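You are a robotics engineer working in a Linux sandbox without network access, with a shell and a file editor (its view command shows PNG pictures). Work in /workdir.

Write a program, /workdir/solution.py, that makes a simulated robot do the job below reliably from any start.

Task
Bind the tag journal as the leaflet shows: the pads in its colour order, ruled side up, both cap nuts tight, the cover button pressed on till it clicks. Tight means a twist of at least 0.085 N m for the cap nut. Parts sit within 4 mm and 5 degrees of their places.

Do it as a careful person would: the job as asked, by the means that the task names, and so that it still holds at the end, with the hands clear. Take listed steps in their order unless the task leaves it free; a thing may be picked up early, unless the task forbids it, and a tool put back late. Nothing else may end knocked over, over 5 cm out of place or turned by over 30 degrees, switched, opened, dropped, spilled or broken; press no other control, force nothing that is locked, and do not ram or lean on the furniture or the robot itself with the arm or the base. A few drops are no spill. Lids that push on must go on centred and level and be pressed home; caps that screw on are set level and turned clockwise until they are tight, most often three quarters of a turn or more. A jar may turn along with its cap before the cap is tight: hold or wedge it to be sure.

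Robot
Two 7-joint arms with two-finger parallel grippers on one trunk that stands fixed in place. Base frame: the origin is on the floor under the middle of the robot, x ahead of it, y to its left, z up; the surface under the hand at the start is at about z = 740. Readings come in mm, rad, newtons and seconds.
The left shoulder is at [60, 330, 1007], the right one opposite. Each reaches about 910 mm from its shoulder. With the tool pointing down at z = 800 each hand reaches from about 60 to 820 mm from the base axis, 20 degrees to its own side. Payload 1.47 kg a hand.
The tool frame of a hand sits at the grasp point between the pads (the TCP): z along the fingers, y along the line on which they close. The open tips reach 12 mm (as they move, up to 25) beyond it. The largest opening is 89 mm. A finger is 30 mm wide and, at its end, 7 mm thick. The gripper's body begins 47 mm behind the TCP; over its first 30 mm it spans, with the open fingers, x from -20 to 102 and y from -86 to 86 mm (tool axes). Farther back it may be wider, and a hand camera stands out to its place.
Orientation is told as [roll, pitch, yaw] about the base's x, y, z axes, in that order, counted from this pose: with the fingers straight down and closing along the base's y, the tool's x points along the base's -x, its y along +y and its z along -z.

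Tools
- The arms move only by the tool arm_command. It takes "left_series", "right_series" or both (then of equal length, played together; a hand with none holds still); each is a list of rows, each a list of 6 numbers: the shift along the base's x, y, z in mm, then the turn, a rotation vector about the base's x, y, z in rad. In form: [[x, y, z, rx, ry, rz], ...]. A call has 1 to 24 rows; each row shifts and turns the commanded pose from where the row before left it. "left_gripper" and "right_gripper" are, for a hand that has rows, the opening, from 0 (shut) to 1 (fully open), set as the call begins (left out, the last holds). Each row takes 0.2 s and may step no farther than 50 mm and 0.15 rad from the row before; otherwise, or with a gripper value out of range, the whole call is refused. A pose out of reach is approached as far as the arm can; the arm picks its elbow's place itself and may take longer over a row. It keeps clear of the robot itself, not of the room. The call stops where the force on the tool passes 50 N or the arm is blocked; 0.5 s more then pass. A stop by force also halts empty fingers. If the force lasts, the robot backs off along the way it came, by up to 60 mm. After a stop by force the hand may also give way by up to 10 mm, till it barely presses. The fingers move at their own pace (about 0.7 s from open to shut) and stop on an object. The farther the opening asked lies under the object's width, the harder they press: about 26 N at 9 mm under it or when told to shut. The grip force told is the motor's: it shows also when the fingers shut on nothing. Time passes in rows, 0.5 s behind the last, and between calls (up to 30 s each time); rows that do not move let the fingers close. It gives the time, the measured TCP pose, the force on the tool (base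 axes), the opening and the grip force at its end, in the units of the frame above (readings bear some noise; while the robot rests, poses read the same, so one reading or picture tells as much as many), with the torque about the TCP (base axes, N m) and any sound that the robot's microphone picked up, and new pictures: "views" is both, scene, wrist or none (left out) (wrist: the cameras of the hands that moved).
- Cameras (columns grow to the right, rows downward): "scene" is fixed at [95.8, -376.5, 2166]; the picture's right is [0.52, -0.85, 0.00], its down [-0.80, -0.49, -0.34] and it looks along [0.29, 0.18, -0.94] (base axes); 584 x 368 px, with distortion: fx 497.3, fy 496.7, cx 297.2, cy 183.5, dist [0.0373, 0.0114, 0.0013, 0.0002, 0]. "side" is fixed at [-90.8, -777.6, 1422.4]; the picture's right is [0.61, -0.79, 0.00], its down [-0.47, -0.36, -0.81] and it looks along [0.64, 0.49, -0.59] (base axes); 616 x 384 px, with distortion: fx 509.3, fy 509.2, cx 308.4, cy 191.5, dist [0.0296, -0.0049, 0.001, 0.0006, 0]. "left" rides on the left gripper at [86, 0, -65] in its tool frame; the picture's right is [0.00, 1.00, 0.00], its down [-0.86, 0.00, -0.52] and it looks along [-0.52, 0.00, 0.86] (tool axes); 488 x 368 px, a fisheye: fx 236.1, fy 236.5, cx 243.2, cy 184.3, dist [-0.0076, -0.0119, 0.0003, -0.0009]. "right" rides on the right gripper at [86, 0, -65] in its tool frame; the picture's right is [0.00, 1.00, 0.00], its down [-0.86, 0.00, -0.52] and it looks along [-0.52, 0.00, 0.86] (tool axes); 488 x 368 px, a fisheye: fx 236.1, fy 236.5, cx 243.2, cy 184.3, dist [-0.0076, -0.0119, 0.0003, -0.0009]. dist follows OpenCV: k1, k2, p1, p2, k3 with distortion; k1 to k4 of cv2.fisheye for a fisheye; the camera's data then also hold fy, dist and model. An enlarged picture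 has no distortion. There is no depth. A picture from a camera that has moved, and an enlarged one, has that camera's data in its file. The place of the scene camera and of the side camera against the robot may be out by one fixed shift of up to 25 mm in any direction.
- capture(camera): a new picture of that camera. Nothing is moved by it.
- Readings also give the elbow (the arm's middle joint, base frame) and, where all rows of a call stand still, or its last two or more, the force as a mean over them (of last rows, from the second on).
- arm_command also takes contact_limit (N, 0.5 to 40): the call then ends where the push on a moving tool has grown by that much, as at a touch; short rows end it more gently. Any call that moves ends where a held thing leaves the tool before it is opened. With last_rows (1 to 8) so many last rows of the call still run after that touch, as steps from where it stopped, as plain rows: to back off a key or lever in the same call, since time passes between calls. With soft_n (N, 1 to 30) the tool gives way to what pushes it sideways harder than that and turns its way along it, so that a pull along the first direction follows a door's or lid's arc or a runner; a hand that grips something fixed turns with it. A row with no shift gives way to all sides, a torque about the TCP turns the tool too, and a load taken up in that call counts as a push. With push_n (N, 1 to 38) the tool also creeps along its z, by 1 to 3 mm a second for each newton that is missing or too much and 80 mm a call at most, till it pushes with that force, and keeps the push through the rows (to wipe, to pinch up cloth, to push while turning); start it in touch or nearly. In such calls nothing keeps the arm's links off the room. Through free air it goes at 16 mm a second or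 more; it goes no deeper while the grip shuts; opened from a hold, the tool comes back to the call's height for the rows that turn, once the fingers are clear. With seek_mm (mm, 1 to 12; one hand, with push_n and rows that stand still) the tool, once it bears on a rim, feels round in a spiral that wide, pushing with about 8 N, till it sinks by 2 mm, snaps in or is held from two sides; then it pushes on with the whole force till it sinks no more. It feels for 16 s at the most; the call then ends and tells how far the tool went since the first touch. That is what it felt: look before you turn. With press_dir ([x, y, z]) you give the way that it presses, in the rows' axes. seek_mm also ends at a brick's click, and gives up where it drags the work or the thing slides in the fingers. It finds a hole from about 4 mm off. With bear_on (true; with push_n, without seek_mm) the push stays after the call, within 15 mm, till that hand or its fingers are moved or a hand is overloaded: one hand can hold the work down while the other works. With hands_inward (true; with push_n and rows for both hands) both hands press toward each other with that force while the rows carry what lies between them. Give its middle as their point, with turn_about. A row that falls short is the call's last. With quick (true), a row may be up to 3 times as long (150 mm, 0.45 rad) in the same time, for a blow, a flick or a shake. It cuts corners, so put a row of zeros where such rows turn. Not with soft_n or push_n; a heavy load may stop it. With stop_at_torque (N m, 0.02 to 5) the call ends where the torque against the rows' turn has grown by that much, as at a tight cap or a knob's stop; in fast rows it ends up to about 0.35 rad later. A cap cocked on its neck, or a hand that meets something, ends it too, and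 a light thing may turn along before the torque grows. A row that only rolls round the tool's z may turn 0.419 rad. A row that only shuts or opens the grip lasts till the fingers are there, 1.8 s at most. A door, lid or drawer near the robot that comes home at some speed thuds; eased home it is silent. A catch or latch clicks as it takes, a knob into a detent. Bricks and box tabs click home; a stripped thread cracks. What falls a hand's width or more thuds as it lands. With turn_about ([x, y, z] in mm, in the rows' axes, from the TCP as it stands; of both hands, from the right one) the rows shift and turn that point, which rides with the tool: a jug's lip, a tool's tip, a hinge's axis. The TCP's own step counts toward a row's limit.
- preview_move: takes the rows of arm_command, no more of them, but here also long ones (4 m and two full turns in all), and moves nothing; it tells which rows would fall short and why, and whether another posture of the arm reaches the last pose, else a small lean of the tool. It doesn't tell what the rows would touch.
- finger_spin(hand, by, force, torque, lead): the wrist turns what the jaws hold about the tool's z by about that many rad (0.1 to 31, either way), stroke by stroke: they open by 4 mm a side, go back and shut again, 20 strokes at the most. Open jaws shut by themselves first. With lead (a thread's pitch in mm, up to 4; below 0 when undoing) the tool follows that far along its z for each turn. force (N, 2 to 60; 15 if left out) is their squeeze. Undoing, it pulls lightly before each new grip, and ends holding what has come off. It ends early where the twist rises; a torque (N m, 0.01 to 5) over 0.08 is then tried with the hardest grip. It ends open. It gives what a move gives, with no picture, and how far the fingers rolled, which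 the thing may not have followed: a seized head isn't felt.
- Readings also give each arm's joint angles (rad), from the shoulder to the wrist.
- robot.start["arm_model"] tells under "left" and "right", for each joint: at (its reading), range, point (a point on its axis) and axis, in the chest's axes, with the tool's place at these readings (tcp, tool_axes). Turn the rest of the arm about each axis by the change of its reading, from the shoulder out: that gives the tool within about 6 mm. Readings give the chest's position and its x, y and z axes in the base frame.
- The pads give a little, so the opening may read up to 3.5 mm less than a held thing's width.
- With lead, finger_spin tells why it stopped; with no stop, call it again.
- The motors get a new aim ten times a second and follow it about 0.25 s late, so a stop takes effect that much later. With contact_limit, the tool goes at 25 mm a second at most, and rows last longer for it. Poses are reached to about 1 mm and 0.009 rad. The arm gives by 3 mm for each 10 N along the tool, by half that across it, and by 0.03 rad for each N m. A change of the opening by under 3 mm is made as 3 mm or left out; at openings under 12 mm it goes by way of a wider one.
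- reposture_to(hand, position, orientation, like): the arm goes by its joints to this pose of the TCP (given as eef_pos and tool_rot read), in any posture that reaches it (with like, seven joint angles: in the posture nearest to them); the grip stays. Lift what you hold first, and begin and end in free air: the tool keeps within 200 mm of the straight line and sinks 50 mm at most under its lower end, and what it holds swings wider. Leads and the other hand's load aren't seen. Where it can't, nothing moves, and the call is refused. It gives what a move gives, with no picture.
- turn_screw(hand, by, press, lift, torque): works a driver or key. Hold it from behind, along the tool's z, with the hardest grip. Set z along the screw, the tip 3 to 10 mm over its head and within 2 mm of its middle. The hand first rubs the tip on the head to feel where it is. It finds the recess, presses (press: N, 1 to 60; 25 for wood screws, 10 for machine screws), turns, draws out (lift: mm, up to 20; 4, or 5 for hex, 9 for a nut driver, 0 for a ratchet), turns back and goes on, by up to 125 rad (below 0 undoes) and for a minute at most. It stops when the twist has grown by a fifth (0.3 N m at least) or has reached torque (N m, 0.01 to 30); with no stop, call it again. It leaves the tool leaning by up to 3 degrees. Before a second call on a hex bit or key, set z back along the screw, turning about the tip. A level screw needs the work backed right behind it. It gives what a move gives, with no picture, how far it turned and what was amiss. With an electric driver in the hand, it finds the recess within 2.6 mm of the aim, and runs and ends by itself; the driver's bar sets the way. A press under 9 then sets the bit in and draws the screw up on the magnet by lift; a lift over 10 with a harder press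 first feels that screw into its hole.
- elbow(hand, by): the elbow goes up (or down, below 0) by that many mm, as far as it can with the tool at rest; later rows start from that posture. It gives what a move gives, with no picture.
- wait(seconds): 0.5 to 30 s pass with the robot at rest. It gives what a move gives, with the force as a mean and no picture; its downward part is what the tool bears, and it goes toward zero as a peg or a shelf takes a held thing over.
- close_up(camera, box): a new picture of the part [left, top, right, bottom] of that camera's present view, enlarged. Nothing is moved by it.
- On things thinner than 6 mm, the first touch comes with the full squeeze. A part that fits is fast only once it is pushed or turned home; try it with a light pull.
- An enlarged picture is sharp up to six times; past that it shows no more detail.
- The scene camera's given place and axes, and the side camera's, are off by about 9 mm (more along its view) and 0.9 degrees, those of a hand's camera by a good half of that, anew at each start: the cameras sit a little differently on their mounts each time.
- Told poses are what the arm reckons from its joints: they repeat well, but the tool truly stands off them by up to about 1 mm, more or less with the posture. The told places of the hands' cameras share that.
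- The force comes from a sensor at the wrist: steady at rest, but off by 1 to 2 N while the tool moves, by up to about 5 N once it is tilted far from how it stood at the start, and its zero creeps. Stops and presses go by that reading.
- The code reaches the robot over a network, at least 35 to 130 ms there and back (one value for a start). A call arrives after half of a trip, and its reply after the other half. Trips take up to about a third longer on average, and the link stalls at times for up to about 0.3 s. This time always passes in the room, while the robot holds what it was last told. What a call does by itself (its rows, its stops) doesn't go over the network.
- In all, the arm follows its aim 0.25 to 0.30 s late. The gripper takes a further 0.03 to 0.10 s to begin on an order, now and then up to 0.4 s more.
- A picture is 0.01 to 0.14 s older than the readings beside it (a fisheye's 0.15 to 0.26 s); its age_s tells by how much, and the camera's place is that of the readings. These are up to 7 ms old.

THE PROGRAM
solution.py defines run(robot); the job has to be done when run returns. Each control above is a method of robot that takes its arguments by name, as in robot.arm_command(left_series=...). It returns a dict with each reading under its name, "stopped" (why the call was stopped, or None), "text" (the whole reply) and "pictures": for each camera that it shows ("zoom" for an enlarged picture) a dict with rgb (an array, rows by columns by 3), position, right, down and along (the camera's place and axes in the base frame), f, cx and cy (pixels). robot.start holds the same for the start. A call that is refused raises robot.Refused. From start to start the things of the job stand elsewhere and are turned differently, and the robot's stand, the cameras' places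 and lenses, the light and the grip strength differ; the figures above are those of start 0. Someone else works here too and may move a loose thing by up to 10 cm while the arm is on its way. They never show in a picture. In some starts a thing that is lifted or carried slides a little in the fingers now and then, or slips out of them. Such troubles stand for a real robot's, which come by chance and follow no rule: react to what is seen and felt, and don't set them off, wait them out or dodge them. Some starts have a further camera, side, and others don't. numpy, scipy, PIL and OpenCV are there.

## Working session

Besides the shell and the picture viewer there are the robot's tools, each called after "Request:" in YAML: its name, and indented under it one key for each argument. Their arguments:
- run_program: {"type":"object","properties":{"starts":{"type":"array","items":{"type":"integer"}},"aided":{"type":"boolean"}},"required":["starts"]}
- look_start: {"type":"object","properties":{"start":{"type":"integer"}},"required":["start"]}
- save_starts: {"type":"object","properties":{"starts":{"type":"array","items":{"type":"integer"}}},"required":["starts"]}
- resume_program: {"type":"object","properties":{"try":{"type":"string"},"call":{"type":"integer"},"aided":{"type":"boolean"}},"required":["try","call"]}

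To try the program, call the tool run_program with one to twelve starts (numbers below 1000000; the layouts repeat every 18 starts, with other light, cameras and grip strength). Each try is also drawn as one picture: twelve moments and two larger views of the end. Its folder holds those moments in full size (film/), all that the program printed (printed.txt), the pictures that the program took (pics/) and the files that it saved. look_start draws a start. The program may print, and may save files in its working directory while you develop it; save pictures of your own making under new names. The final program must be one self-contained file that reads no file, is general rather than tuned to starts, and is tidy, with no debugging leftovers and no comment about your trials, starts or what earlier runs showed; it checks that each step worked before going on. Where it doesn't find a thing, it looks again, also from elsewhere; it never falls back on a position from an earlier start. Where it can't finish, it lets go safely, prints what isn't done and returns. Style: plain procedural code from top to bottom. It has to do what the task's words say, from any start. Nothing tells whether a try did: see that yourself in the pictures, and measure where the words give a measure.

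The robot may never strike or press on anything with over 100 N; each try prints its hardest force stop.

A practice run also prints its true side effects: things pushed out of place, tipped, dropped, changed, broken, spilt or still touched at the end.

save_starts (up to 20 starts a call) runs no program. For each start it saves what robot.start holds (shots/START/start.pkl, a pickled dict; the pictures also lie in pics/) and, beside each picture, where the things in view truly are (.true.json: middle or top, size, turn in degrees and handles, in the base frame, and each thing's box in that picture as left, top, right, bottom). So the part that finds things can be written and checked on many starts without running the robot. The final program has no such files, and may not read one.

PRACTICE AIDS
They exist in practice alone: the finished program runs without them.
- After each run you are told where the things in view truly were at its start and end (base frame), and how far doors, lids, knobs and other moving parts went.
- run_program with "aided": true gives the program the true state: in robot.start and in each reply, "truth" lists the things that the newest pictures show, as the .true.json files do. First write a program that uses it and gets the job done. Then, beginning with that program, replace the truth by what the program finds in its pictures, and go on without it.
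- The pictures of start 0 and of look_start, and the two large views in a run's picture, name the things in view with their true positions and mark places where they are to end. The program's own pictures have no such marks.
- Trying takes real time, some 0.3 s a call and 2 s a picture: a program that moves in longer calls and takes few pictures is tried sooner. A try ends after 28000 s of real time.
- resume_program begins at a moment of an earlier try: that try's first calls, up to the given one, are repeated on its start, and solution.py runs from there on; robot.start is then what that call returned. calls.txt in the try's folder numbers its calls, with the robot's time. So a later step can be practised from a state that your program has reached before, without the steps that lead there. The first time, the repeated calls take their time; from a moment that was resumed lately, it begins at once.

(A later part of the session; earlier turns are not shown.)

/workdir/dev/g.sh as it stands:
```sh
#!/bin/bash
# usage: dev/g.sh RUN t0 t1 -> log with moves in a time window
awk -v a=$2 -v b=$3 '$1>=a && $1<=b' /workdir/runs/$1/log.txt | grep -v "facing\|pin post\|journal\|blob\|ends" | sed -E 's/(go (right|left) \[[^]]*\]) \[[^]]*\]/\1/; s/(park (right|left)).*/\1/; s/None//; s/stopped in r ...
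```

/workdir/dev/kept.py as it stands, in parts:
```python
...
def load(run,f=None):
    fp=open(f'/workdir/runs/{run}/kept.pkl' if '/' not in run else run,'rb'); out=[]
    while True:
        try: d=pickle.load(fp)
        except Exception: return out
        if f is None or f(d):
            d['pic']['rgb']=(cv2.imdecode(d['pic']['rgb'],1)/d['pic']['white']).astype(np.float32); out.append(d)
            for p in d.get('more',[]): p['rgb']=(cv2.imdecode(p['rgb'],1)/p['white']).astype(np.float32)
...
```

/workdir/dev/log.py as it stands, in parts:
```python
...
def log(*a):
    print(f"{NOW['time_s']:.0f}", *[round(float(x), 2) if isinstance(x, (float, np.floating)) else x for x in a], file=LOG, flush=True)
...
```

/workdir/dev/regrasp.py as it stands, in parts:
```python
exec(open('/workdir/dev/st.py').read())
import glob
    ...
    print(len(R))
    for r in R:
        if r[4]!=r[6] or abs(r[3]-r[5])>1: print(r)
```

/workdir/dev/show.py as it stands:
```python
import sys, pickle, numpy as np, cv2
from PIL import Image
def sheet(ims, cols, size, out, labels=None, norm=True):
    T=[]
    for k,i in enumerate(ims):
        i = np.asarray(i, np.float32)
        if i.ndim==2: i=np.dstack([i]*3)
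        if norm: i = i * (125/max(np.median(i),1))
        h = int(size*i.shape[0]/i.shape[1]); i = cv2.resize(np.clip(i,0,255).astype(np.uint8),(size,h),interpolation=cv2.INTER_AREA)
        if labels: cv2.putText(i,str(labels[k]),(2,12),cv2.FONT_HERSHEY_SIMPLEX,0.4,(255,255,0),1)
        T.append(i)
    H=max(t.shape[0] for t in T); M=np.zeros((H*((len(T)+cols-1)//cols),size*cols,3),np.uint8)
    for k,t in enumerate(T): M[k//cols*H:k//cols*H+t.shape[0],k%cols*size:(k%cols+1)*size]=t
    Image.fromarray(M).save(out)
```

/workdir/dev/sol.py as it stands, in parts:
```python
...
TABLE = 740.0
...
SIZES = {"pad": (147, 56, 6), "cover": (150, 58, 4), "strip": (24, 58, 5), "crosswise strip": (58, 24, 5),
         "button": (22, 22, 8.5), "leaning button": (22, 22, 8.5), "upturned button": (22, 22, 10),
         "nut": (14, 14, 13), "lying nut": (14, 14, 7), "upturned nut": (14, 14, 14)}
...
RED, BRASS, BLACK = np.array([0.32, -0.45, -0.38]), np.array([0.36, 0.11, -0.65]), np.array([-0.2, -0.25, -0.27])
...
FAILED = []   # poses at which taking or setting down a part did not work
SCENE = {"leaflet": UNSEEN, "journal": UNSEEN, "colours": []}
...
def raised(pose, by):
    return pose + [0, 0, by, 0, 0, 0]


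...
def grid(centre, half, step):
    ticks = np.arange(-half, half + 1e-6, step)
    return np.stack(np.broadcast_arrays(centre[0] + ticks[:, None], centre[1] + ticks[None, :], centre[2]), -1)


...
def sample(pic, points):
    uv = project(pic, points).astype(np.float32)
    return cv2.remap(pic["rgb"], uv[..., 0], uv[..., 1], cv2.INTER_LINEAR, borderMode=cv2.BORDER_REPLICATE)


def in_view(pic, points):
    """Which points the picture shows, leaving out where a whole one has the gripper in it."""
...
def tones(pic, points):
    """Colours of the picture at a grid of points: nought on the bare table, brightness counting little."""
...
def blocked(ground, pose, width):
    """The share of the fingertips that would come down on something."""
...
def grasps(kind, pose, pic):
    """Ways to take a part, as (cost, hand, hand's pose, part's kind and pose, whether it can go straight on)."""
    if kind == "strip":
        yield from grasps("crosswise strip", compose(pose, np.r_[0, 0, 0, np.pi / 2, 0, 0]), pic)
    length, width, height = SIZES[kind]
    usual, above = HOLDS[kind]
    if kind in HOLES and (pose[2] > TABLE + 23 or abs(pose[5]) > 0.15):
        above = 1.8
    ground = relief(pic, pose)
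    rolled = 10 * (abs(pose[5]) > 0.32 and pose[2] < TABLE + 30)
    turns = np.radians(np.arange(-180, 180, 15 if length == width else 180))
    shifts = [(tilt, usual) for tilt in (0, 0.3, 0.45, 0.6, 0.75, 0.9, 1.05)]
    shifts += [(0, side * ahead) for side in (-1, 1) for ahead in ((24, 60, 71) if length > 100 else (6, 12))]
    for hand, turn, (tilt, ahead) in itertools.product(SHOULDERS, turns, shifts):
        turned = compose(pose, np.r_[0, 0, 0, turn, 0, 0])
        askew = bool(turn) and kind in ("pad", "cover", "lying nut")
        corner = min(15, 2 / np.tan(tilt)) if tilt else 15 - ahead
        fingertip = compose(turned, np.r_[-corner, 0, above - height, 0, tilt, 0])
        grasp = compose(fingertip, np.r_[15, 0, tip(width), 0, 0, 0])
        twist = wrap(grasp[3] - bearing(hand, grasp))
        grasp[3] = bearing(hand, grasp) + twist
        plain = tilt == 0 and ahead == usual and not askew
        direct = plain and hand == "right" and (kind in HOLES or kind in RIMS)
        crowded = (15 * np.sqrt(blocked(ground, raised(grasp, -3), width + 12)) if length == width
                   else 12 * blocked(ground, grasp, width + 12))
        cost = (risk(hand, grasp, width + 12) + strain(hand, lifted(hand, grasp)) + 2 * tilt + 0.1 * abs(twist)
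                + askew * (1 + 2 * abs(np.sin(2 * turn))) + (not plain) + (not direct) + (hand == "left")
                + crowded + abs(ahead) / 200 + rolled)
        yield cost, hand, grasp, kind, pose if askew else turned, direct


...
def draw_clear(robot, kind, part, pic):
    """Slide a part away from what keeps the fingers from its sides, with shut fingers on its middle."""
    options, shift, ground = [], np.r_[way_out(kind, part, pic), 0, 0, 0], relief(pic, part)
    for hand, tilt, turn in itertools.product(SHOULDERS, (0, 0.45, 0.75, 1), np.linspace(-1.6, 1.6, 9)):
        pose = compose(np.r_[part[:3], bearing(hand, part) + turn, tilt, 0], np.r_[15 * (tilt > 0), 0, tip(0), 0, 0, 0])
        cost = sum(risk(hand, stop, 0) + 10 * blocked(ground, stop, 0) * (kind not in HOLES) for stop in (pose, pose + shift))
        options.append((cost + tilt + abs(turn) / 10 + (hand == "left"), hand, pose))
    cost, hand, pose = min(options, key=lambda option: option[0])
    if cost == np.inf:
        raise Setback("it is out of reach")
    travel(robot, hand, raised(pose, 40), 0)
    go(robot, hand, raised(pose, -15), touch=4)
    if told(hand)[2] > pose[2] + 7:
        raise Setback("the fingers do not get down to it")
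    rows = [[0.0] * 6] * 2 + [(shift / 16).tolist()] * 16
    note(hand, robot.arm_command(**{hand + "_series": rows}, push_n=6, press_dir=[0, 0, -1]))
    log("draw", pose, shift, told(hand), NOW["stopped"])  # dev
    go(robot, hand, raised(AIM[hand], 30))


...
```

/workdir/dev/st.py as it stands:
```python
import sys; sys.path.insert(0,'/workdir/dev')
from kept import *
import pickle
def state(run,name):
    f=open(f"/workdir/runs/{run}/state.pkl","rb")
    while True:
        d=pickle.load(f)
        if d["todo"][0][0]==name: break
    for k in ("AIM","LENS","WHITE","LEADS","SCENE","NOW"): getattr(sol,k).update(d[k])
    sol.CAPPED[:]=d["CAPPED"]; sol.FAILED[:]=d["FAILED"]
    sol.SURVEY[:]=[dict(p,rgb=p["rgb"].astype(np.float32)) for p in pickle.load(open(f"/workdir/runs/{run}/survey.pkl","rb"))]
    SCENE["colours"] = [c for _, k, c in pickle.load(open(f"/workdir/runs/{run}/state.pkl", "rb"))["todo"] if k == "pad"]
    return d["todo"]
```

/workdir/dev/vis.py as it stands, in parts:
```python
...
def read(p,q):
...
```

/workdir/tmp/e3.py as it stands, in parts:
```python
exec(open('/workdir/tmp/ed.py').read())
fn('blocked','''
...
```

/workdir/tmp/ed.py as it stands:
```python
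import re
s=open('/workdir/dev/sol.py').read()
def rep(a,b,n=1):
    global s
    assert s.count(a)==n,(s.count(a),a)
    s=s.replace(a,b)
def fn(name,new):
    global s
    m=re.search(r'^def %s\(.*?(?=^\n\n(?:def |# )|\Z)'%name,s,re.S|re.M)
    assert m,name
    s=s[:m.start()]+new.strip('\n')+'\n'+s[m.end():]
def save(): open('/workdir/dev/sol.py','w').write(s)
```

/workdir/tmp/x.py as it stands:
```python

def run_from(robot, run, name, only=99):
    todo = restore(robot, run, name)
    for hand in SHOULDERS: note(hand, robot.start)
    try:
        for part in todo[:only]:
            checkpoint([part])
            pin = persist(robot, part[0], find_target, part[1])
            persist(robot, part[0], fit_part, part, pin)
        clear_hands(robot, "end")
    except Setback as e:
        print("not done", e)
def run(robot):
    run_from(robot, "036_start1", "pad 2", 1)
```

View /workdir/tmp/m.png

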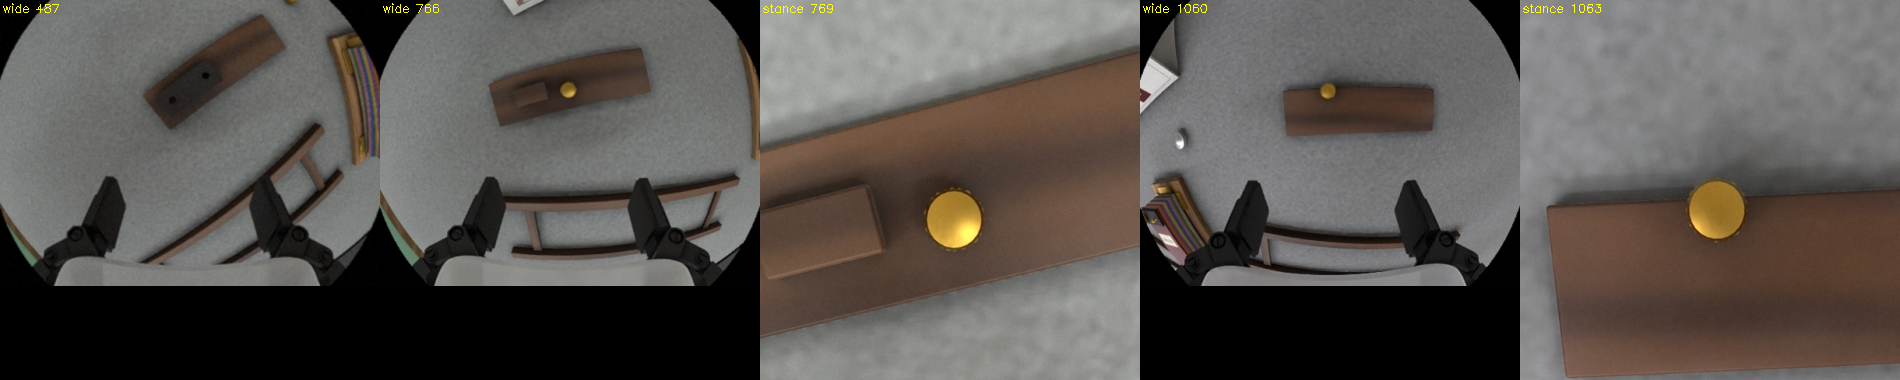

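```bash
cd /workdir; cat > tmp/e4.py <<'E'
exec(open('/workdir/tmp/ed.py').read())
fn('relief','''
def relief(pic, kind, part):
    """A grid of points round a part, each as high as what it shows: a plate on its rest, woodwork or the table."""
    points, underside = grid(part, 130, 1), part[2] - SIZES[kind][2]
    tone = cv2.blur(tones(pic, points), (3, 3))
    plate = np.any([np.linalg.norm(tone - colour, axis=-1) < 0.22 for colour in [RED, *SCENE["colours"]]], 0)
    bare = (np.ptp(tone, axis=-1) < 0.15) & in_view(pic, points)
    borne = underside > TABLE + 3.5 and np.abs(part[4:]).max() < 0.08
    points[..., 2] = np.where(bare, 0, np.where(plate, TABLE + 21, underside - 3 if borne else TABLE + 14))
    return points
''')
rep('relief(pic, pose)','relief(pic, kind, pose)')
rep('relief(pic, part)','relief(pic, kind, part)',2)
rep('''        crowded = (15 * np.sqrt(blocked(ground, raised(grasp, -3), width + 12)) if length == width
                   else 12 * blocked(ground, grasp, width + 12))
''','''        crowded = blocked(ground, grasp, width + 12) ** (0.5 if length == width else 1)
''')
rep('''+ crowded + abs''','''+ 13 * crowded + abs''')
save()
E
python3 tmp/e4.py; sed -i "s/    for r in R:/    for r in R:\n        if r[0].startswith('026') and r[4]==r[6]: continue/" dev/regrasp.py; python3 dev/regrasp.py 026 036 040 2>/dev/null | sed 's/np.float64//'
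```

```text
587
('026_start21', 490.0, 'strip', 0.03, True, (2.09), False)
('026_start43', 820.0, 'button', 1.29, False, (0.15), True)
('036_start0', 371.0, 'pad', 0.01, True, (2.31), False)
('036_start1', 167.0, 'pad', 1.31, True, (0.07), True)
('036_start1', 220.0, 'pad', 0.0, True, (2.36), False)
('036_start1', 246.0, 'pad', 0.03, True, (2.39), False)
('036_start1', 272.0, 'pad', 0.04, True, (2.4), False)
('036_start1', 321.0, 'pad', 0.04, True, (2.4), False)
('036_start1', 370.0, 'pad', 0.05, True, (2.41), False)
('036_start1', 424.0, 'pad', 0.04, True, (2.95), False)
('036_start1', 450.0, 'pad', 0.04, True, (2.94), False)
('036_start1', 477.0, 'pad', 0.03, True, (2.94), False)
('036_start2', 322.0, 'pad', 0.3, True, (2.38), False)
('036_start3', 212.0, 'pad', 1.64, True, (0.44), True)
('036_start3', 367.0, 'pad', 1.64, True, (0.44), True)
('036_start3', 431.0, 'cover', 1.62, True, (0.39), True)
('036_start3', 569.0, 'nut', 7.35, False, (3.79), False)
('036_start3', 1046.0, 'button', 5.77, True, (1.77), True)
('036_start4', 368.0, 'pad', 1.63, True, (0.36), True)
('036_start4', 470.0, 'cover', 1.97, True, (0.34), True)
('036_start4', 488.0, 'cover', 1.66, True, (0.45), True)
('036_start5', 2230.0, 'button', 5.17, True, (1.17), True)
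('036_start6', 263.0, 'pad', 4.79, True, (1.1), True)
('036_start6', 536.0, 'cover', 1.44, True, (0.18), True)
('036_start6', 660.0, 'strip', 2.1, True, (1.14), False)
('036_start7', 368.0, 'pad', 1.66, True, (0.41), True)
('036_start7', 469.0, 'cover', 1.68, True, (0.45), True)
('036_start7', 1214.0, 'button', 1.25, True, (0.0), True)
('036_start7', 1232.0, 'button', 2.03, False, (0.0), True)
('040_start13', 383.0, 'pad', 1.38, True, (0.13), True)
('040_start13', 1132.0, 'nut', 1.48, True, (3.55), False)
('040_start13', 1155.0, 'nut', 1.97, True, (3.55), False)
('040_start13', 1247.0, 'nut', 4.18, True, (2.47), False)
('040_start13', 1271.0, 'nut', 4.63, False, (2.45), False)
('040_start13', 1294.0, 'nut', 5.04, False, (2.48), False)
('040_start13', 1316.0, 'nut', 5.06, False, (2.49), False)
('040_start13', 1344.0, 'nut', 5.13, True, (2.56), False)
('040_start13', 1369.0, 'nut', 5.01, False, (2.43), False)
('040_start15', 369.0, 'pad', 1.79, True, (0.66), True)
('040_start15', 1063.0, 'nut', 2.14, True, (0.01), True)
('040_start8', 484.0, 'pad', 1.9, True, (0.26), True)
('040_start8', 734.0, 'strip', 2.17, True, (0.09), True)
('040_start9', 1123.0, 'nut', 3.16, False, (4.17), False)
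('040_start9', 1152.0, 'upturned nut', 4.44, False, (1.94), False)
('040_start9', 1176.0, 'upturned nut', 4.51, False, (1.92), False)
('040_start9', 1507.0, 'button', 0.6, True, (2.25), True)
('040_start9', 1550.0, 'button', 2.7, False, (0.33), True)
('040_start9', 1576.0, 'button', 1.98, True, (5.35), True)
('040_start9', 1598.0, 'button', 3.41, True, (5.34), True)
('040_start9', 1620.0, 'button', 3.71, True, (5.02), True)
('040_start9', 1640.0, 'button', 4.07, True, (5.51), True)
('040_start9', 1659.0, 'button', 4.18, False, (5.19), True)
('040_start9', 1679.0, 'button', 4.2, False, (5.35), False)
('040_start9', 1720.0, 'button', 5.19, False, (4.85), True)
```

```bash
cd /workdir; python3 - <<'E'
exec(open('/workdir/dev/st.py').read())
ims=[]
for run,part,t,kind,c in (('026_start21','strip',487,'strip',[666,29,756,0.19,0,0.04]),('036_start0','pad 6',371,'pad',None),('036_start2','pad 5',322,'pad',None),('036_start6','strip',660,'strip',None)):
    L=[l for l in open(f'/workdir/runs/{run}/log.txt') if ' measure ' in l and abs(float(l.split()[0])-t)<4][-1]
    c=np.array([float(x) for x in L[L.index('[')+1:L.index(']')].split()])
    state(run,'strip' if run!='036_start0' else 'pad 1')
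    d=load(run,lambda d:d['tag']=='wide' and t-5<d['t']<=t+1)[-1]
    g=relief(d['pic'],kind,c); rgb=sample(d['pic'],grid(c,130,1))*1.4
    ims+=[rgb,np.clip(g[...,2]-735,0,30)*8]
sheet(ims,4,400,'/workdir/tmp/m.png',norm=False)
E
```

```text
(no output)
```

View /workdir/tmp/m.png

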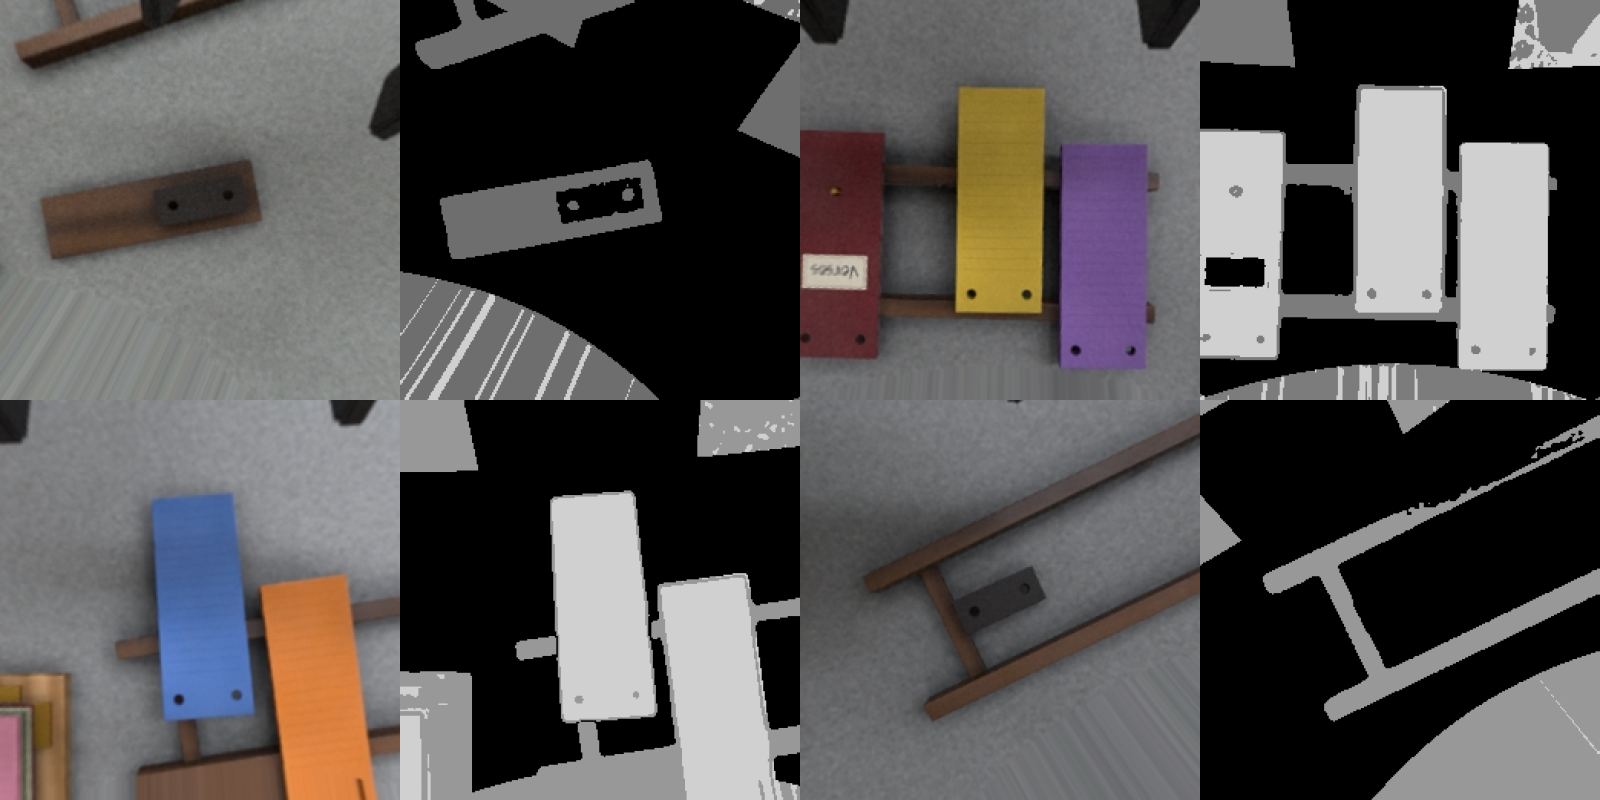

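```bash
cd /workdir; python3 - <<'E'
exec(open('/workdir/dev/st.py').read())
run='026_start21'; state(run,'strip'); FAILED.clear()
L=[l for l in open(f'/workdir/runs/{run}/log.txt') if ' measure ' in l and abs(float(l.split()[0])-490)<4][-1]; print(L)
c=np.array([float(x) for x in L[L.index('[')+1:L.index(']')].split()]); c[4]=0
d=load(run,lambda d:d['tag']=='wide' and 480<d['t']<=491)[-1]
g=relief(d['pic'],'strip',c)
for o in sorted(grasps('strip',c,d['pic']),key=lambda o:o[0])[:4]: print(o[0],o[1],o[2],o[3],blocked(g,o[2],SIZES[o[3]][1]+12))
E
cat dev/mk.sh dev/build.sh dev/log.py; for r in "040_start9 1568" "040_start13 1124" "040_start14 1510"; do set -- $r; awk -v t=$2 '{ if ($2+0>=t-2 && $2+0<=t+2) print FILENAME, $0}' runs/$1/calls.txt | cut -c1-150; done; head -3 runs/040_start9/calls.txt
```

```text
490 measure strip [666.16  29.68 756.79   0.19   0.04  -0.04] [0.79 0.77 0.78 0.77]

2.085278241356565 left [662.1   29.6  773.97   0.19  -0.    -0.04] strip 0.0
2.092178282819968 left [666.    30.5  777.69  -1.38   0.04   0.  ] crosswise strip 0.0
2.2219809825390113 left [666.    30.5  777.69   1.76  -0.04  -0.  ] crosswise strip 0.0
2.26959640381552 left [669.96  31.11 773.97  -2.95  -0.     0.04] strip 0.0
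#!/bin/bash
# usage: dev/mk.sh RUN "part name" [count]  -> solution.py that resumes at that part
cd /workdir; cat dev/x_resume.py > tmp/x.py
printf 'def run(robot):\n    run_from(robot, "%s", "%s", %s)\n' "$1" "$2" "${3:-99}" >> tmp/x.py
dev/build.sh dev tmp/x.py
#!/bin/bash
cd /workdir
if [ "$1" = dev ]; then cat dev/sol.py dev/log.py $2 > solution.py; else grep -v '# dev$' dev/sol.py > solution.py; fi
python3 -m py_compile solution.py && wc -l solution.py

LOG = open("log.txt", "w")
np.set_printoptions(suppress=True, linewidth=220, precision=2)
def log(*a):
    print(f"{NOW['time_s']:.0f}", *[round(float(x), 2) if isinstance(x, (float, np.floating)) else x for x in a], file=LOG, flush=True)
def keep(tag, pic, **kw):
    import pickle
    white = WHITE[pic["hand"]]
    png = cv2.imencode(".png", np.round(pic["rgb"] * white).astype(np.uint8))[1]
    kw["more"] = [dict(p, rgb=cv2.imencode(".png", np.round(p["rgb"] * white).astype(np.uint8))[1], white=white) for p in kw.get("more", [])]
    pickle.dump(dict(tag=tag, t=NOW["time_s"], pic=dict(pic, rgb=png, white=white), **kw), open("kept.pkl", "ab"))
_saved = [None]
def checkpoint(todo):
    import pickle
    if _saved[0] is not SURVEY[0]:
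        _saved[0] = SURVEY[0]
        pickle.dump([dict(p, rgb=p["rgb"].astype(np.float16)) for p in SURVEY], open("survey.pkl", "wb"))
    lens = {h: dict(l, rgb=np.zeros(l["rgb"].shape, np.uint8)[..., :1]) for h, l in LENS.items()}
    pickle.dump(dict(t=NOW["time_s"], todo=todo, AIM=AIM, LENS=lens, WHITE=WHITE, LEADS=LEADS, CAPPED=CAPPED, FAILED=FAILED, SCENE=SCENE,
                     NOW={k: v for k, v in NOW.items() if k != "pictures"}), open("state.pkl", "ab"))
    log("PART", todo[0][0])
def restore(robot, run, name):
    import pickle
    f = open(f"/workdir/runs/{run}/state.pkl", "rb")
    while True:
        d = pickle.load(f)
        if d["todo"][0][0] == name: break
    for k in ("AIM", "LENS", "WHITE", "LEADS", "SCENE", "NOW"): globals()[k].update(d[k])
    CAPPED[:] = d["CAPPED"]; FAILED[:] = d["FAILED"]
    SURVEY[:] = [dict(p, rgb=p["rgb"].astype(np.float32)) for p in pickle.load(open(f"/workdir/runs/{run}/survey.pkl", "rb"))]
    SCENE["colours"] = [c for _, k, c in pickle.load(open(f"/workdir/runs/{run}/state.pkl", "rb"))["todo"] if k == "pad"]
    return d["todo"]
runs/040_start9/calls.txt 702 1567.6 s reposture_to
runs/040_start13/calls.txt 583 1122.0 s arm_command
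runs/040_start13/calls.txt 584 1124.5 s reposture_to
runs/040_start14/calls.txt 677 1509.8 s reposture_to
1 0.8 s arm_command
2 4.1 s reposture_to
3 5.0 s arm_command
```

```bash
cd /workdir; cat dev/x_resume.py; dev/mk.sh 040_start14 button
```

```text
def run_from(robot, run, name, only=99):
    todo = restore(robot, run, name)
    for hand in SHOULDERS: note(hand, robot.start)
    try:
        for part in todo[:only]:
            checkpoint([part])
            pin = persist(robot, part[0], find_target, part[1])
            persist(robot, part[0], fit_part, part, pin)
        clear_hands(robot, "end")
    except Setback as e:
        print("not done", e)
1280 solution.py
```

Request:
resume_program:
  try: "runs/040_start14"
  call: 677

```text
start 14: the program ran to its end; ended at 1623 s after 56 calls; force stops 0; side effects: none; picture: runs/041_start14/film.png
truly, at the start (base frame, mm): paper pad middle [618.0, 144.0, 757.0], turned -91.0 degrees; paper pad middle [647.0, -423.0, 757.0], turned -80.0 degrees; paper pad middle [621.0, -32.0, 757.0], turned -89.0 degrees; paper pad middle [619.0, 232.0, 757.0], turned -91.0 degrees; paper pad middle [676.0, -596.0, 757.0], turned -80.0 degrees; paper pad middle [634.0, -335.0, 757.0], turned -79.0 degrees; paper pad middle [618.0, 56.0, 757.0], turned -91.0 degrees; cover board middle [661.0, -509.0, 758.0], turned -80.0 degrees; binding strip middle [862.0, 112.0, 756.0], turned -90.0 degrees; cap nut middle [706.0, -123.0, 747.0], turned 155.0 degrees; cap nut middle [534.0, -225.0, 747.0], turned 41.0 degrees; cover button middle [764.0, -297.0, 746.0], turned 168.0 degrees; paper rest middle [617.0, 100.0, 747.0], turned -90.0 degrees; back board middle [665.0, -200.0, 783.0], turned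 -90.0 degrees
truly, at the end (base frame, mm): paper pad middle [665.0, -199.0, 759.0], turned -90.0 degrees; paper pad middle [666.0, -199.0, 765.0], turned -90.0 degrees; paper pad middle [666.0, -199.0, 771.0], turned -90.0 degrees; paper pad middle [666.0, -199.0, 777.0], turned -91.0 degrees; paper pad middle [666.0, -199.0, 783.0], turned -91.0 degrees; paper pad middle [666.0, -199.0, 789.0], turned -91.0 degrees; paper pad middle [666.0, -199.0, 795.0], turned -91.0 degrees; cover board middle [665.0, -201.0, 802.0], turned -89.0 degrees; binding strip middle [727.0, -200.0, 804.0], turned -90.0 degrees; cap nut middle [727.0, -218.0, 814.0], turned -119.0 degrees; cap nut middle [727.0, -182.0, 814.0], turned 8.0 degrees; cover button middle [630.0, -201.0, 808.0], turned 104.0 degrees; paper rest middle [653.0, -469.0, 747.0], turned -80.0 degrees
```

```bash
cd /workdir; ls runs | tail -3; dev/g.sh 041_start14 1510 1630 130; cat runs/041_start14/printed.txt; dev/mk.sh 040_start9 button
```

```text
040_start8
040_start9
041_start14
1510 PART button
1514 go right 538.4 -207.8 872.7 0 0 0 27.6 -0.4 0.3 0.3 
1514 pin stud 628.33 -201.02 806 0.97 1.0
1519 go right 692.9 -311.2 824.5 0.04 0.25 0 88.4 -0.6 0.3 0.6 
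1519 inspect button 763.4 -297 748 array 703.54 -275.14 748 0 0.79 
1523 go right 660.9 -332.7 824.7 0.78 0.25 0 88.4 0.2 0.2 0.6 
1523 inspect button 703.54 -275.14 748 array 704.97 -275.29 748 0 0.87 array 682.97 -220.29 815 0 0.31 
1523 measure button 704.79 -275.39 742.22 0 0 0 0.98 
1523 grasp upturned button 1.17 right 704.79 -275.39 767.26 -1.57 0 0 False
1529 go right 704.1 -275.9 816.9 -1.57 0 0 34.4 0.1 0.3 0.1 
1532 go right 704.3 -276.1 766.5 -1.57 0 0 34.4 0.3 0.0 0.2 
1534 go right 704.3 -276 766.7 -1.57 0 0 22.0 0.3 0.1 0.2 
1534 pick upturned button right 704.79 -275.39 767.26 -1.57 0 0 0.76 22.0
1538 go right 500.2 -280.2 795.6 0 0 0 22.0 -0.2 0.2 0.3 
1541 go right 500.4 -280.9 766.1 0 0 0 22.0 0.0 0.6 0.4 TOUCH 
1541 aside right 500.61 -280.49 765.29 0 0 0 0.81
1542 go right 500.5 -280.9 766.1 0 0 0 22.0 0.0 0.5 0.0 
1543 go right 500.5 -280.9 766.1 0 0 0 31.6 0.2 0.5 0.1 
1544 go right 500.9 -280.4 791.6 0 0 0 31.6 0.4 0.3 0.1 
1546 go right 500.5 -280.6 875.5 0 0 0 88.8 0.3 0.3 0.3 
1550 go right 495.5 -267.4 815.3 -1.18 1.1 0 33.6 -2.8 -1.9 -1.3 
1553 go right 495.9 -267.6 766.2 -1.18 1.1 0 33.6 -3.1 -1.4 -1.1 
1555 go right 495.8 -267.7 766.2 -1.18 1.1 0 21.6 -3.1 -1.5 -1.1 
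1555 pick upturned button right 494.69 -266.85 765.5 -1.19 1.1 0 0.7 21.6
1558 go right 505.7 -294.7 783 -1.19 0.3 0 21.6 1.5 0.3 0.3 
1560 go right 507.3 -295.4 768.6 -1.19 0.3 0 21.6 1.3 0.0 0.0 TOUCH 
1560 turn over 1.19 0.27 0.11 0 0 0 21.6
1561 go right 507.4 -295.4 768.6 -1.19 0.3 0 21.6 1.4 0.1 0.3 
1563 go right 507.3 -295.5 769.4 -1.19 0.3 0 31.6 1.3 0.2 0.0 
1564 go right 507 -295.8 794.2 -1.19 0.3 0 31.6 1.7 0.5 0.3 
1565 go right 507 -295 874.3 -1.19 0.3 0 88.4 1.8 0.4 0.1 
1569 go right 495.1 -267.2 820 -1.18 1.1 0.01 34.4 -2.8 -1.5 -1.0 
1572 go right 495.5 -267.2 770.4 -1.18 1.1 0.01 34.4 -3.1 -1.6 0.9 
1574 go right 495.4 -267.2 770.3 -1.18 1.1 0.01 21.6 -3.3 -1.7 -1.1 
1574 pick upturned button right 494.69 -266.85 770 -1.19 1.1 0 0.4 21.6
1577 go right 505.9 -294.8 783.4 -1.19 0.3 0 21.6 1.5 0.1 0.2 
1579 go right 506.3 -295.4 768.5 -1.18 0.3 0 21.6 1.6 0.6 0.5 TOUCH 
1579 turn over 0.19 0.27 0.21 0 0 0 21.6
1580 go right 506.2 -295.3 768.5 -1.18 0.3 0 21.6 1.5 0.6 0.3 
1581 go right 506.2 -295.3 768.5 -1.18 0.3 0 31.6 1.5 0.6 0.0 
1582 go right 505.7 -294.9 794 -1.18 0.3 0 31.6 1.2 0.5 0.3 
1584 go right 506.1 -295.5 875.4 -1.19 0.3 0 88.8 1.5 0.2 0.1 
1585 go right 506.2 -295.4 935.3 -1.19 0.3 0 88.8 1.6 0.5 0.2 
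1588 park right
1593 go right 435.5 -248.1 825.3 0.58 0.25 0 88.8 -0.8 -1.0 0.5 
1593 inspect button 500 -280 748. array 499.86 -278.57 748 0 0.77 
1593 measure button 499.91 -279.35 746.99 0 0 0 0.97 
1593 grasp button 0.01 right 499.91 -279.35 767.26 0 0 0 True
1596 go right 500.2 -279 817.7 0 0 0 33.6 0.3 0.4 0.2 
1599 go right 500 -278.6 767.3 0 0.01 0 33.6 0.6 0.6 0.1 
1601 go right 500 -278.7 767.4 0 0.01 0 21.6 0.7 0.7 0.1 
1601 pick button right 499.91 -279.35 767.26 0 0 0 0.04 21.6
1604 go right 628.6 -201.3 848.7 0 0 0 21.6 0.1 0.1 0.0 
1605 go right 628.1 -200.6 839.7 0 0 0 21.6 0.1 0.2 0.1 
1606 go right 628.9 -201.3 839.8 0 0 0 21.6 0.4 0.3 0.0 
1608 go right 628.9 -201.3 838.5 0 0 0 21.6 0.3 0.3 0.1 
1609 go right 627.9 -200.5 839.4 0 0 0 21.6 0.3 0.6 0.0 
1610 go right 627.9 -200.5 839.4 0 0 0 21.6 0.3 0.5 0.0 
1610 line up -0.38 0.47 9 -0 0 0. 
1611 go right 628.5 -201.7 829.4 0 0 0 21.6 1.4 0.4 -1.5 TOUCH 'heard: snap' 
1611 lower -1.0 True
1613 push {'push_n': 13} 629.9 -201.1 827.2 0 0 0 'chest position: -0.2 0.1 1007.1 ' 'chest axes: 1.0 0.0 0.0004 0.0 1.0 0.0 -0.00
1614 go right 630.1 -201 827.3 0 0 0 21.6 -1.5 -2.5 11.6 
1616 go right 630.1 -201 827.5 0 0 0 31.6 0.2 0.2 0.3 
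1617 go right 628.2 -200.9 844.1 0 0 0 31.6 0.4 0.3 0.1 
1618 go right 627.8 -201.5 870.4 0 0 0.01 88.8 -0.1 0.2 0.8 
1620 go right 628 -201.3 933.8 0 0 0.01 88.8 0.1 0.2 0.2 
1623 park right
1280 solution.py
```

Request:
resume_program:
  try: "runs/040_start9"
  call: 702

```text
start 9: the program ran to its end; ended at 1750 s after 95 calls; force stops 1, the hardest at 50 N; side effects: none; picture: runs/042_start9/film.png
truly, at the start (base frame, mm): paper pad middle [491.0, 92.0, 757.0], turned -77.0 degrees; paper pad middle [573.0, -402.0, 757.0], turned -101.0 degrees; paper pad middle [540.0, -77.0, 757.0], turned -74.0 degrees; paper pad middle [469.0, 177.0, 757.0], turned -77.0 degrees; paper pad middle [539.0, -575.0, 757.0], turned -101.0 degrees; paper pad middle [592.0, -316.0, 757.0], turned -100.0 degrees; paper pad middle [514.0, 7.0, 757.0], turned -77.0 degrees; cover board middle [556.0, -488.0, 758.0], turned -101.0 degrees; binding strip middle [762.0, 108.0, 756.0], turned -63.0 degrees; cap nut middle [698.0, -198.0, 747.0], turned -135.0 degrees; cap nut middle [742.0, -156.0, 747.0], turned 163.0 degrees; cover button middle [726.0, -365.0, 746.0], turned 39.0 degrees; paper rest middle [501.0, 49.0, 747.0], turned -75.0 degrees; back board middle [565.0, -200.0, 783.0], turned -90.0 degrees; paper rest middle [561.0, -444.0, 747.0], turned -101.0 degrees; fittings board middle [778.0, 77.0, 747.0], turned -63.0 degrees
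truly, at the end (base frame, mm): paper pad middle [566.0, -200.0, 759.0], turned -90.0 degrees; paper pad middle [566.0, -200.0, 765.0], turned -90.0 degrees; paper pad middle [567.0, -200.0, 771.0], turned -91.0 degrees; paper pad middle [566.0, -200.0, 777.0], turned -91.0 degrees; paper pad middle [567.0, -200.0, 783.0], turned -91.0 degrees; paper pad middle [567.0, -200.0, 789.0], turned -91.0 degrees; paper pad middle [567.0, -200.0, 795.0], turned -91.0 degrees; cover board middle [566.0, -202.0, 802.0], turned -89.0 degrees; binding strip middle [628.0, -200.0, 804.0], turned 91.0 degrees; cap nut middle [628.0, -218.0, 814.0], turned 119.0 degrees; cap nut middle [628.0, -182.0, 814.0], turned 53.0 degrees; cover button middle [531.0, -203.0, 808.0], turned 9.0 degrees; paper rest middle [521.0, -446.0, 747.0], turned -84.0 degrees; fittings board middle [697.0, -500.0, 743.0], turned -90.0 degrees
button: the fingers did not close on it
button: the fingers did not close on it
```

```bash
cd /workdir; dev/g.sh 042_start9 1568 1750 120 | grep -v "park" | head -70; grep -n "50 N" runs/040_start9/log.txt | cut -c1-200; python3 dev/kept.py 042_start9 1568 1750 "d['tag']=='wide'"
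```

```text
1568 PART button
1572 go right 443.4 -198.2 886 0.01 0.01 0 27.6 -0.3 0.0 0.1 
1572 pin stud 530.46 -203.23 806 0.95 1.0
1574 go right 442.9 -202.8 870 0 0.01 0 27.6 -0.2 0.1 0.2 
1574 pin stud 530.66 -203.51 806 0.96 1.0
1580 go right 657.5 -361.7 837.8 0.05 0.25 0 88.7 -0.4 0.0 0.0 
1580 inspect button 727.16 -366.04 748 
1583 go right 506.5 -478.3 837.6 0.32 0.25 0 88.7 -0.3 0.1 0.3 
1583 inspect button 573.77 -501.05 748 
1586 go right 477.3 -427.1 837.5 0.23 0.25 0 88.7 -0.8 0.1 0.2 
1586 inspect button 545.48 -442.91 748 
1591 go right 499.2 41.7 837.5 0.71 0.25 0 88.7 -0.3 0.4 0.1 
1591 inspect button 553.61 87.69 748 
1594 go right 453.7 -79.7 837.8 0.57 0.25 0 88.7 -0.2 0.2 0.1 
1594 inspect button 513.26 -41.38 748 array 574.4 -171.95 815 0 0.08 
1597 go right 492.3 77.5 837.5 0.75 0.25 0 88.7 -0.2 0.1 0.0 
1597 inspect button 544.18 125.4 748 array 459.18 145.69 748 0 0.08 
1603 go right 547.2 -523.3 837.5 0.37 0.25 0 88.7 -0.4 0.1 0.2 
1604 go right 547.5 -523.1 837.8 0.37 0.25 0 88.7 -0.6 0.0 0.1 
1604 inspect button 612.37 -549.95 748 
1606 go right 546.9 -523 934.7 0.37 0.25 0 88.7 -0.8 0.0 0.1 
1612 go left 357.6 145.1 1003.2 0 0.25 0 88.7 -0.9 1.1 0.4 
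1615 go left 537.4 145.4 997.3 0 0.35 0 88.7 -1.0 0.9 0.3 
1618 go left 679.1 144.6 985.6 0 0.55 0 88.7 -1.5 0.9 0.1 
1619 go left 679.1 144.5 985.6 0 0.55 0 88.7 -1.6 1.0 0.3 
1623 go right 359.2 -550.1 1025.5 0 0.24 0 88.7 -0.4 0.0 0.1 
1626 go right 537.3 -549.5 1017.4 0.01 0.35 0 88.7 -0.6 0.2 0.2 
1628 go right 675.1 -549.4 1007.4 0.01 0.55 0 88.7 -0.5 0.4 0.3 
1632 go right 675 -200.9 1006.9 0.01 0.55 0 88.7 -0.5 0.3 0.3 
1635 go right 537.5 -200 1018.9 0 0.34 0 88.7 -0.7 0.4 0.1 
1638 go right 359.7 -200.1 1024.1 0 0.25 0 88.7 -0.6 0.1 0.1 
1644 go right 490.4 -284.8 837.8 0.1 0.25 0 88.7 -0.6 0.1 0.3 
1644 inspect button 560.39 -277.06 748 array 560.25 -274.06 748 0 0.76 array 580.67 -220.63 815 0 0.3 array 561.82 -176.
1644 measure button 560.61 -274.86 747.1 0 0 0 1. 
1644 grasp button 5.34 right 560.61 -274.86 767.26 -1.57 0 0 True
1649 go right 560.3 -275.2 817.6 -1.57 0 0.01 34.1 -0.7 0.1 0.0 
1651 go right 560.2 -274.9 778.8 -1.57 0 0 34.1 -0.9 0.0 0.9 TOUCH 
1653 go right 560.4 -274.8 779.9 -1.57 0 0 13.3 -0.5 0.1 0.1 
1653 pick button right 560.61 -274.86 767.26 -1.57 0 0 11.54 13.3
1654 go right 560.3 -274.8 779.9 -1.57 0 0 34.1 -0.6 0.0 0.1 
1656 go right 559.6 -275.1 809.3 -1.57 0 0 34.1 -0.6 0.0 0.2 
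1661 go right 561.8 -274.9 813.1 0.11 0.01 0 0.0 -0.6 0.1 0.1 
1663 go right 561.8 -275.1 777 0.11 0.01 0 0.0 -0.6 0.8 0.9 TOUCH 
1668 draw 560.61 -274.86 773.08 0.11 0 0 -80 0 0 0 0 0. 481.9 -274.9 764.6 0.11 0 0 
1669 go right 481.4 -274.7 794.1 0.11 0 0 0.0 -0.5 0.0 0.1 
1669 SETBACK button the fingers did not close on it
1670 go right 481.6 -274.7 794.2 0.11 0 0 9.9 -0.6 0.1 0.1 
1672 go right 481 -275 934.7 0.11 0 0 9.9 -0.4 0.1 0.4 
1679 go right 489.7 -283.2 837.5 0.1 0.25 0 88.3 -0.9 0.3 0.1 
1679 inspect button 560.61 -274.86 748 array 530.61 -275 748 0 0.7 array 579.32 -220 815 0 0.29 array 560.47 -177.57 815
1682 go right 460.8 -283.7 837.8 0.11 0.25 0.01 88.3 -0.6 0.3 0.0 
1682 inspect button 530.61 -275 748 array 532.04 -273.57 748 0 0.73 array 576.04 -201.29 815 0 0.25 array 547.75 -176.14
1682 measure button 532.23 -274.46 747.18 0 0 0 0.87 
1682 grasp button 4.61 right 532.23 -274.46 767.26 -1.31 0 0 True
1687 go right 532.9 -275 816.6 -1.31 0 0 34.4 -0.6 0.0 0.1 
1689 go right 533.5 -275.3 778.8 -1.31 0 0 34.4 -0.6 0.3 0.6 TOUCH 
1691 go right 533.1 -275.8 779.3 -1.31 0 0 13.3 -0.7 0.0 0.3 
1691 pick button right 532.23 -274.46 767.26 -1.31 0 0 11.54 13.3
1692 go right 533.1 -275.7 779.3 -1.31 0 0 34.4 -0.6 0.1 0.1 
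1693 go right 532.7 -275.1 810 -1.31 0 0 34.4 -0.8 0.2 0.3 
1699 go right 532.6 -274.8 812.4 1.32 0.01 0 0.0 -0.4 0.1 0.4 
1700 go right 532.7 -274.9 812.6 1.32 0 0 0.0 -0.3 0.1 0.4 
1703 go right 533.2 -274.8 776.9 1.32 0 0 0.0 -0.7 0.3 0.9 TOUCH 
1707 draw 532.23 -274.46 773.08 1.32 0 0 -43.47 -11.65 0 0 0 0 489.4 -286.2 773.3 1.32 0 0 
1708 go right 489.5 -286.4 803.6 1.32 0 0 0.0 -0.5 0.0 0.1 
1708 SETBACK button the fingers did not close on it
1710 go right 489.6 -286.3 803.6 1.32 0 0 9.9 -0.3 0.0 0.0 
1711 go right 489.3 -286.2 934.7 1.32 0 0 9.9 -0.5 0.2 0.3 
1717 go right 462.7 -282.7 837.3 0.12 0.25 0 88.7 -0.5 0.2 0.2 
1717 inspect button 532.23 -274.46 748 array 508.52 -279.32 748 0 0.72 array 576.09 -202.32 815 0 0.28 array 549.38 -175
277:394   go right [ 285.6  -285.5   762.3     0.71    0.     -0.  ] [ 0.   -0.32  0.28  3.09  0.24  0.37 -0.66] 56.1 [-0.1, -0.4, 0.2] stopped in row 8 (right hand): the force on the tool passed its 
278:394 SETBACK pad 5 stopped in row 8 (right hand): the force on the tool passed its limit at 50 N (the readings are from after the stop)
668:951 spin 0.1 [ 627.7  -182.7   834.8    -2.58   -0.     -0.  ] 0.0 ['stops so far: 1, the hardest at 50 N', 'fingers rolled: 12.008', 'strokes: 5']
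670:999 spin 0.1 [ 628.4  -183.1   834.1    -2.02   -0.01    0.  ] 0.0 ['stops so far: 1, the hardest at 50 N', 'fingers rolled: 12.008', 'strokes: 5']
672:1046 spin 0.1 [ 628.2  -182.    834.4    -1.46   -0.     -0.01] 0.2 ['stops so far: 1, the hardest at 50 N', 'fingers rolled: 12.008', 'strokes: 5']
676:1080 spin 0.15 [ 627.7  -182.4   836.2    -2.13   -0.      0.  ] 0.1 ['stops so far: 1, the hardest at 50 N', 'fingers rolled: 2.007', 'strokes: 2']
826:1343 spin 0.1 [ 627.6  -218.5   832.2    -2.57   -0.      0.  ] 0.1 ['stops so far: 1, the hardest at 50 N', 'fingers rolled: 12.008', 'strokes: 6']
828:1390 spin 0.1 [ 627.7  -219.2   834.8    -2.01   -0.01   -0.01] 0.1 ['stops so far: 1, the hardest at 50 N', 'fingers rolled: 12.008', 'strokes: 5']
830:1438 spin 0.1 [ 627.1  -219.5   835.6    -1.45   -0.     -0.01] 0.1 ['stops so far: 1, the hardest at 50 N', 'fingers rolled: 12.008', 'strokes: 5']
```

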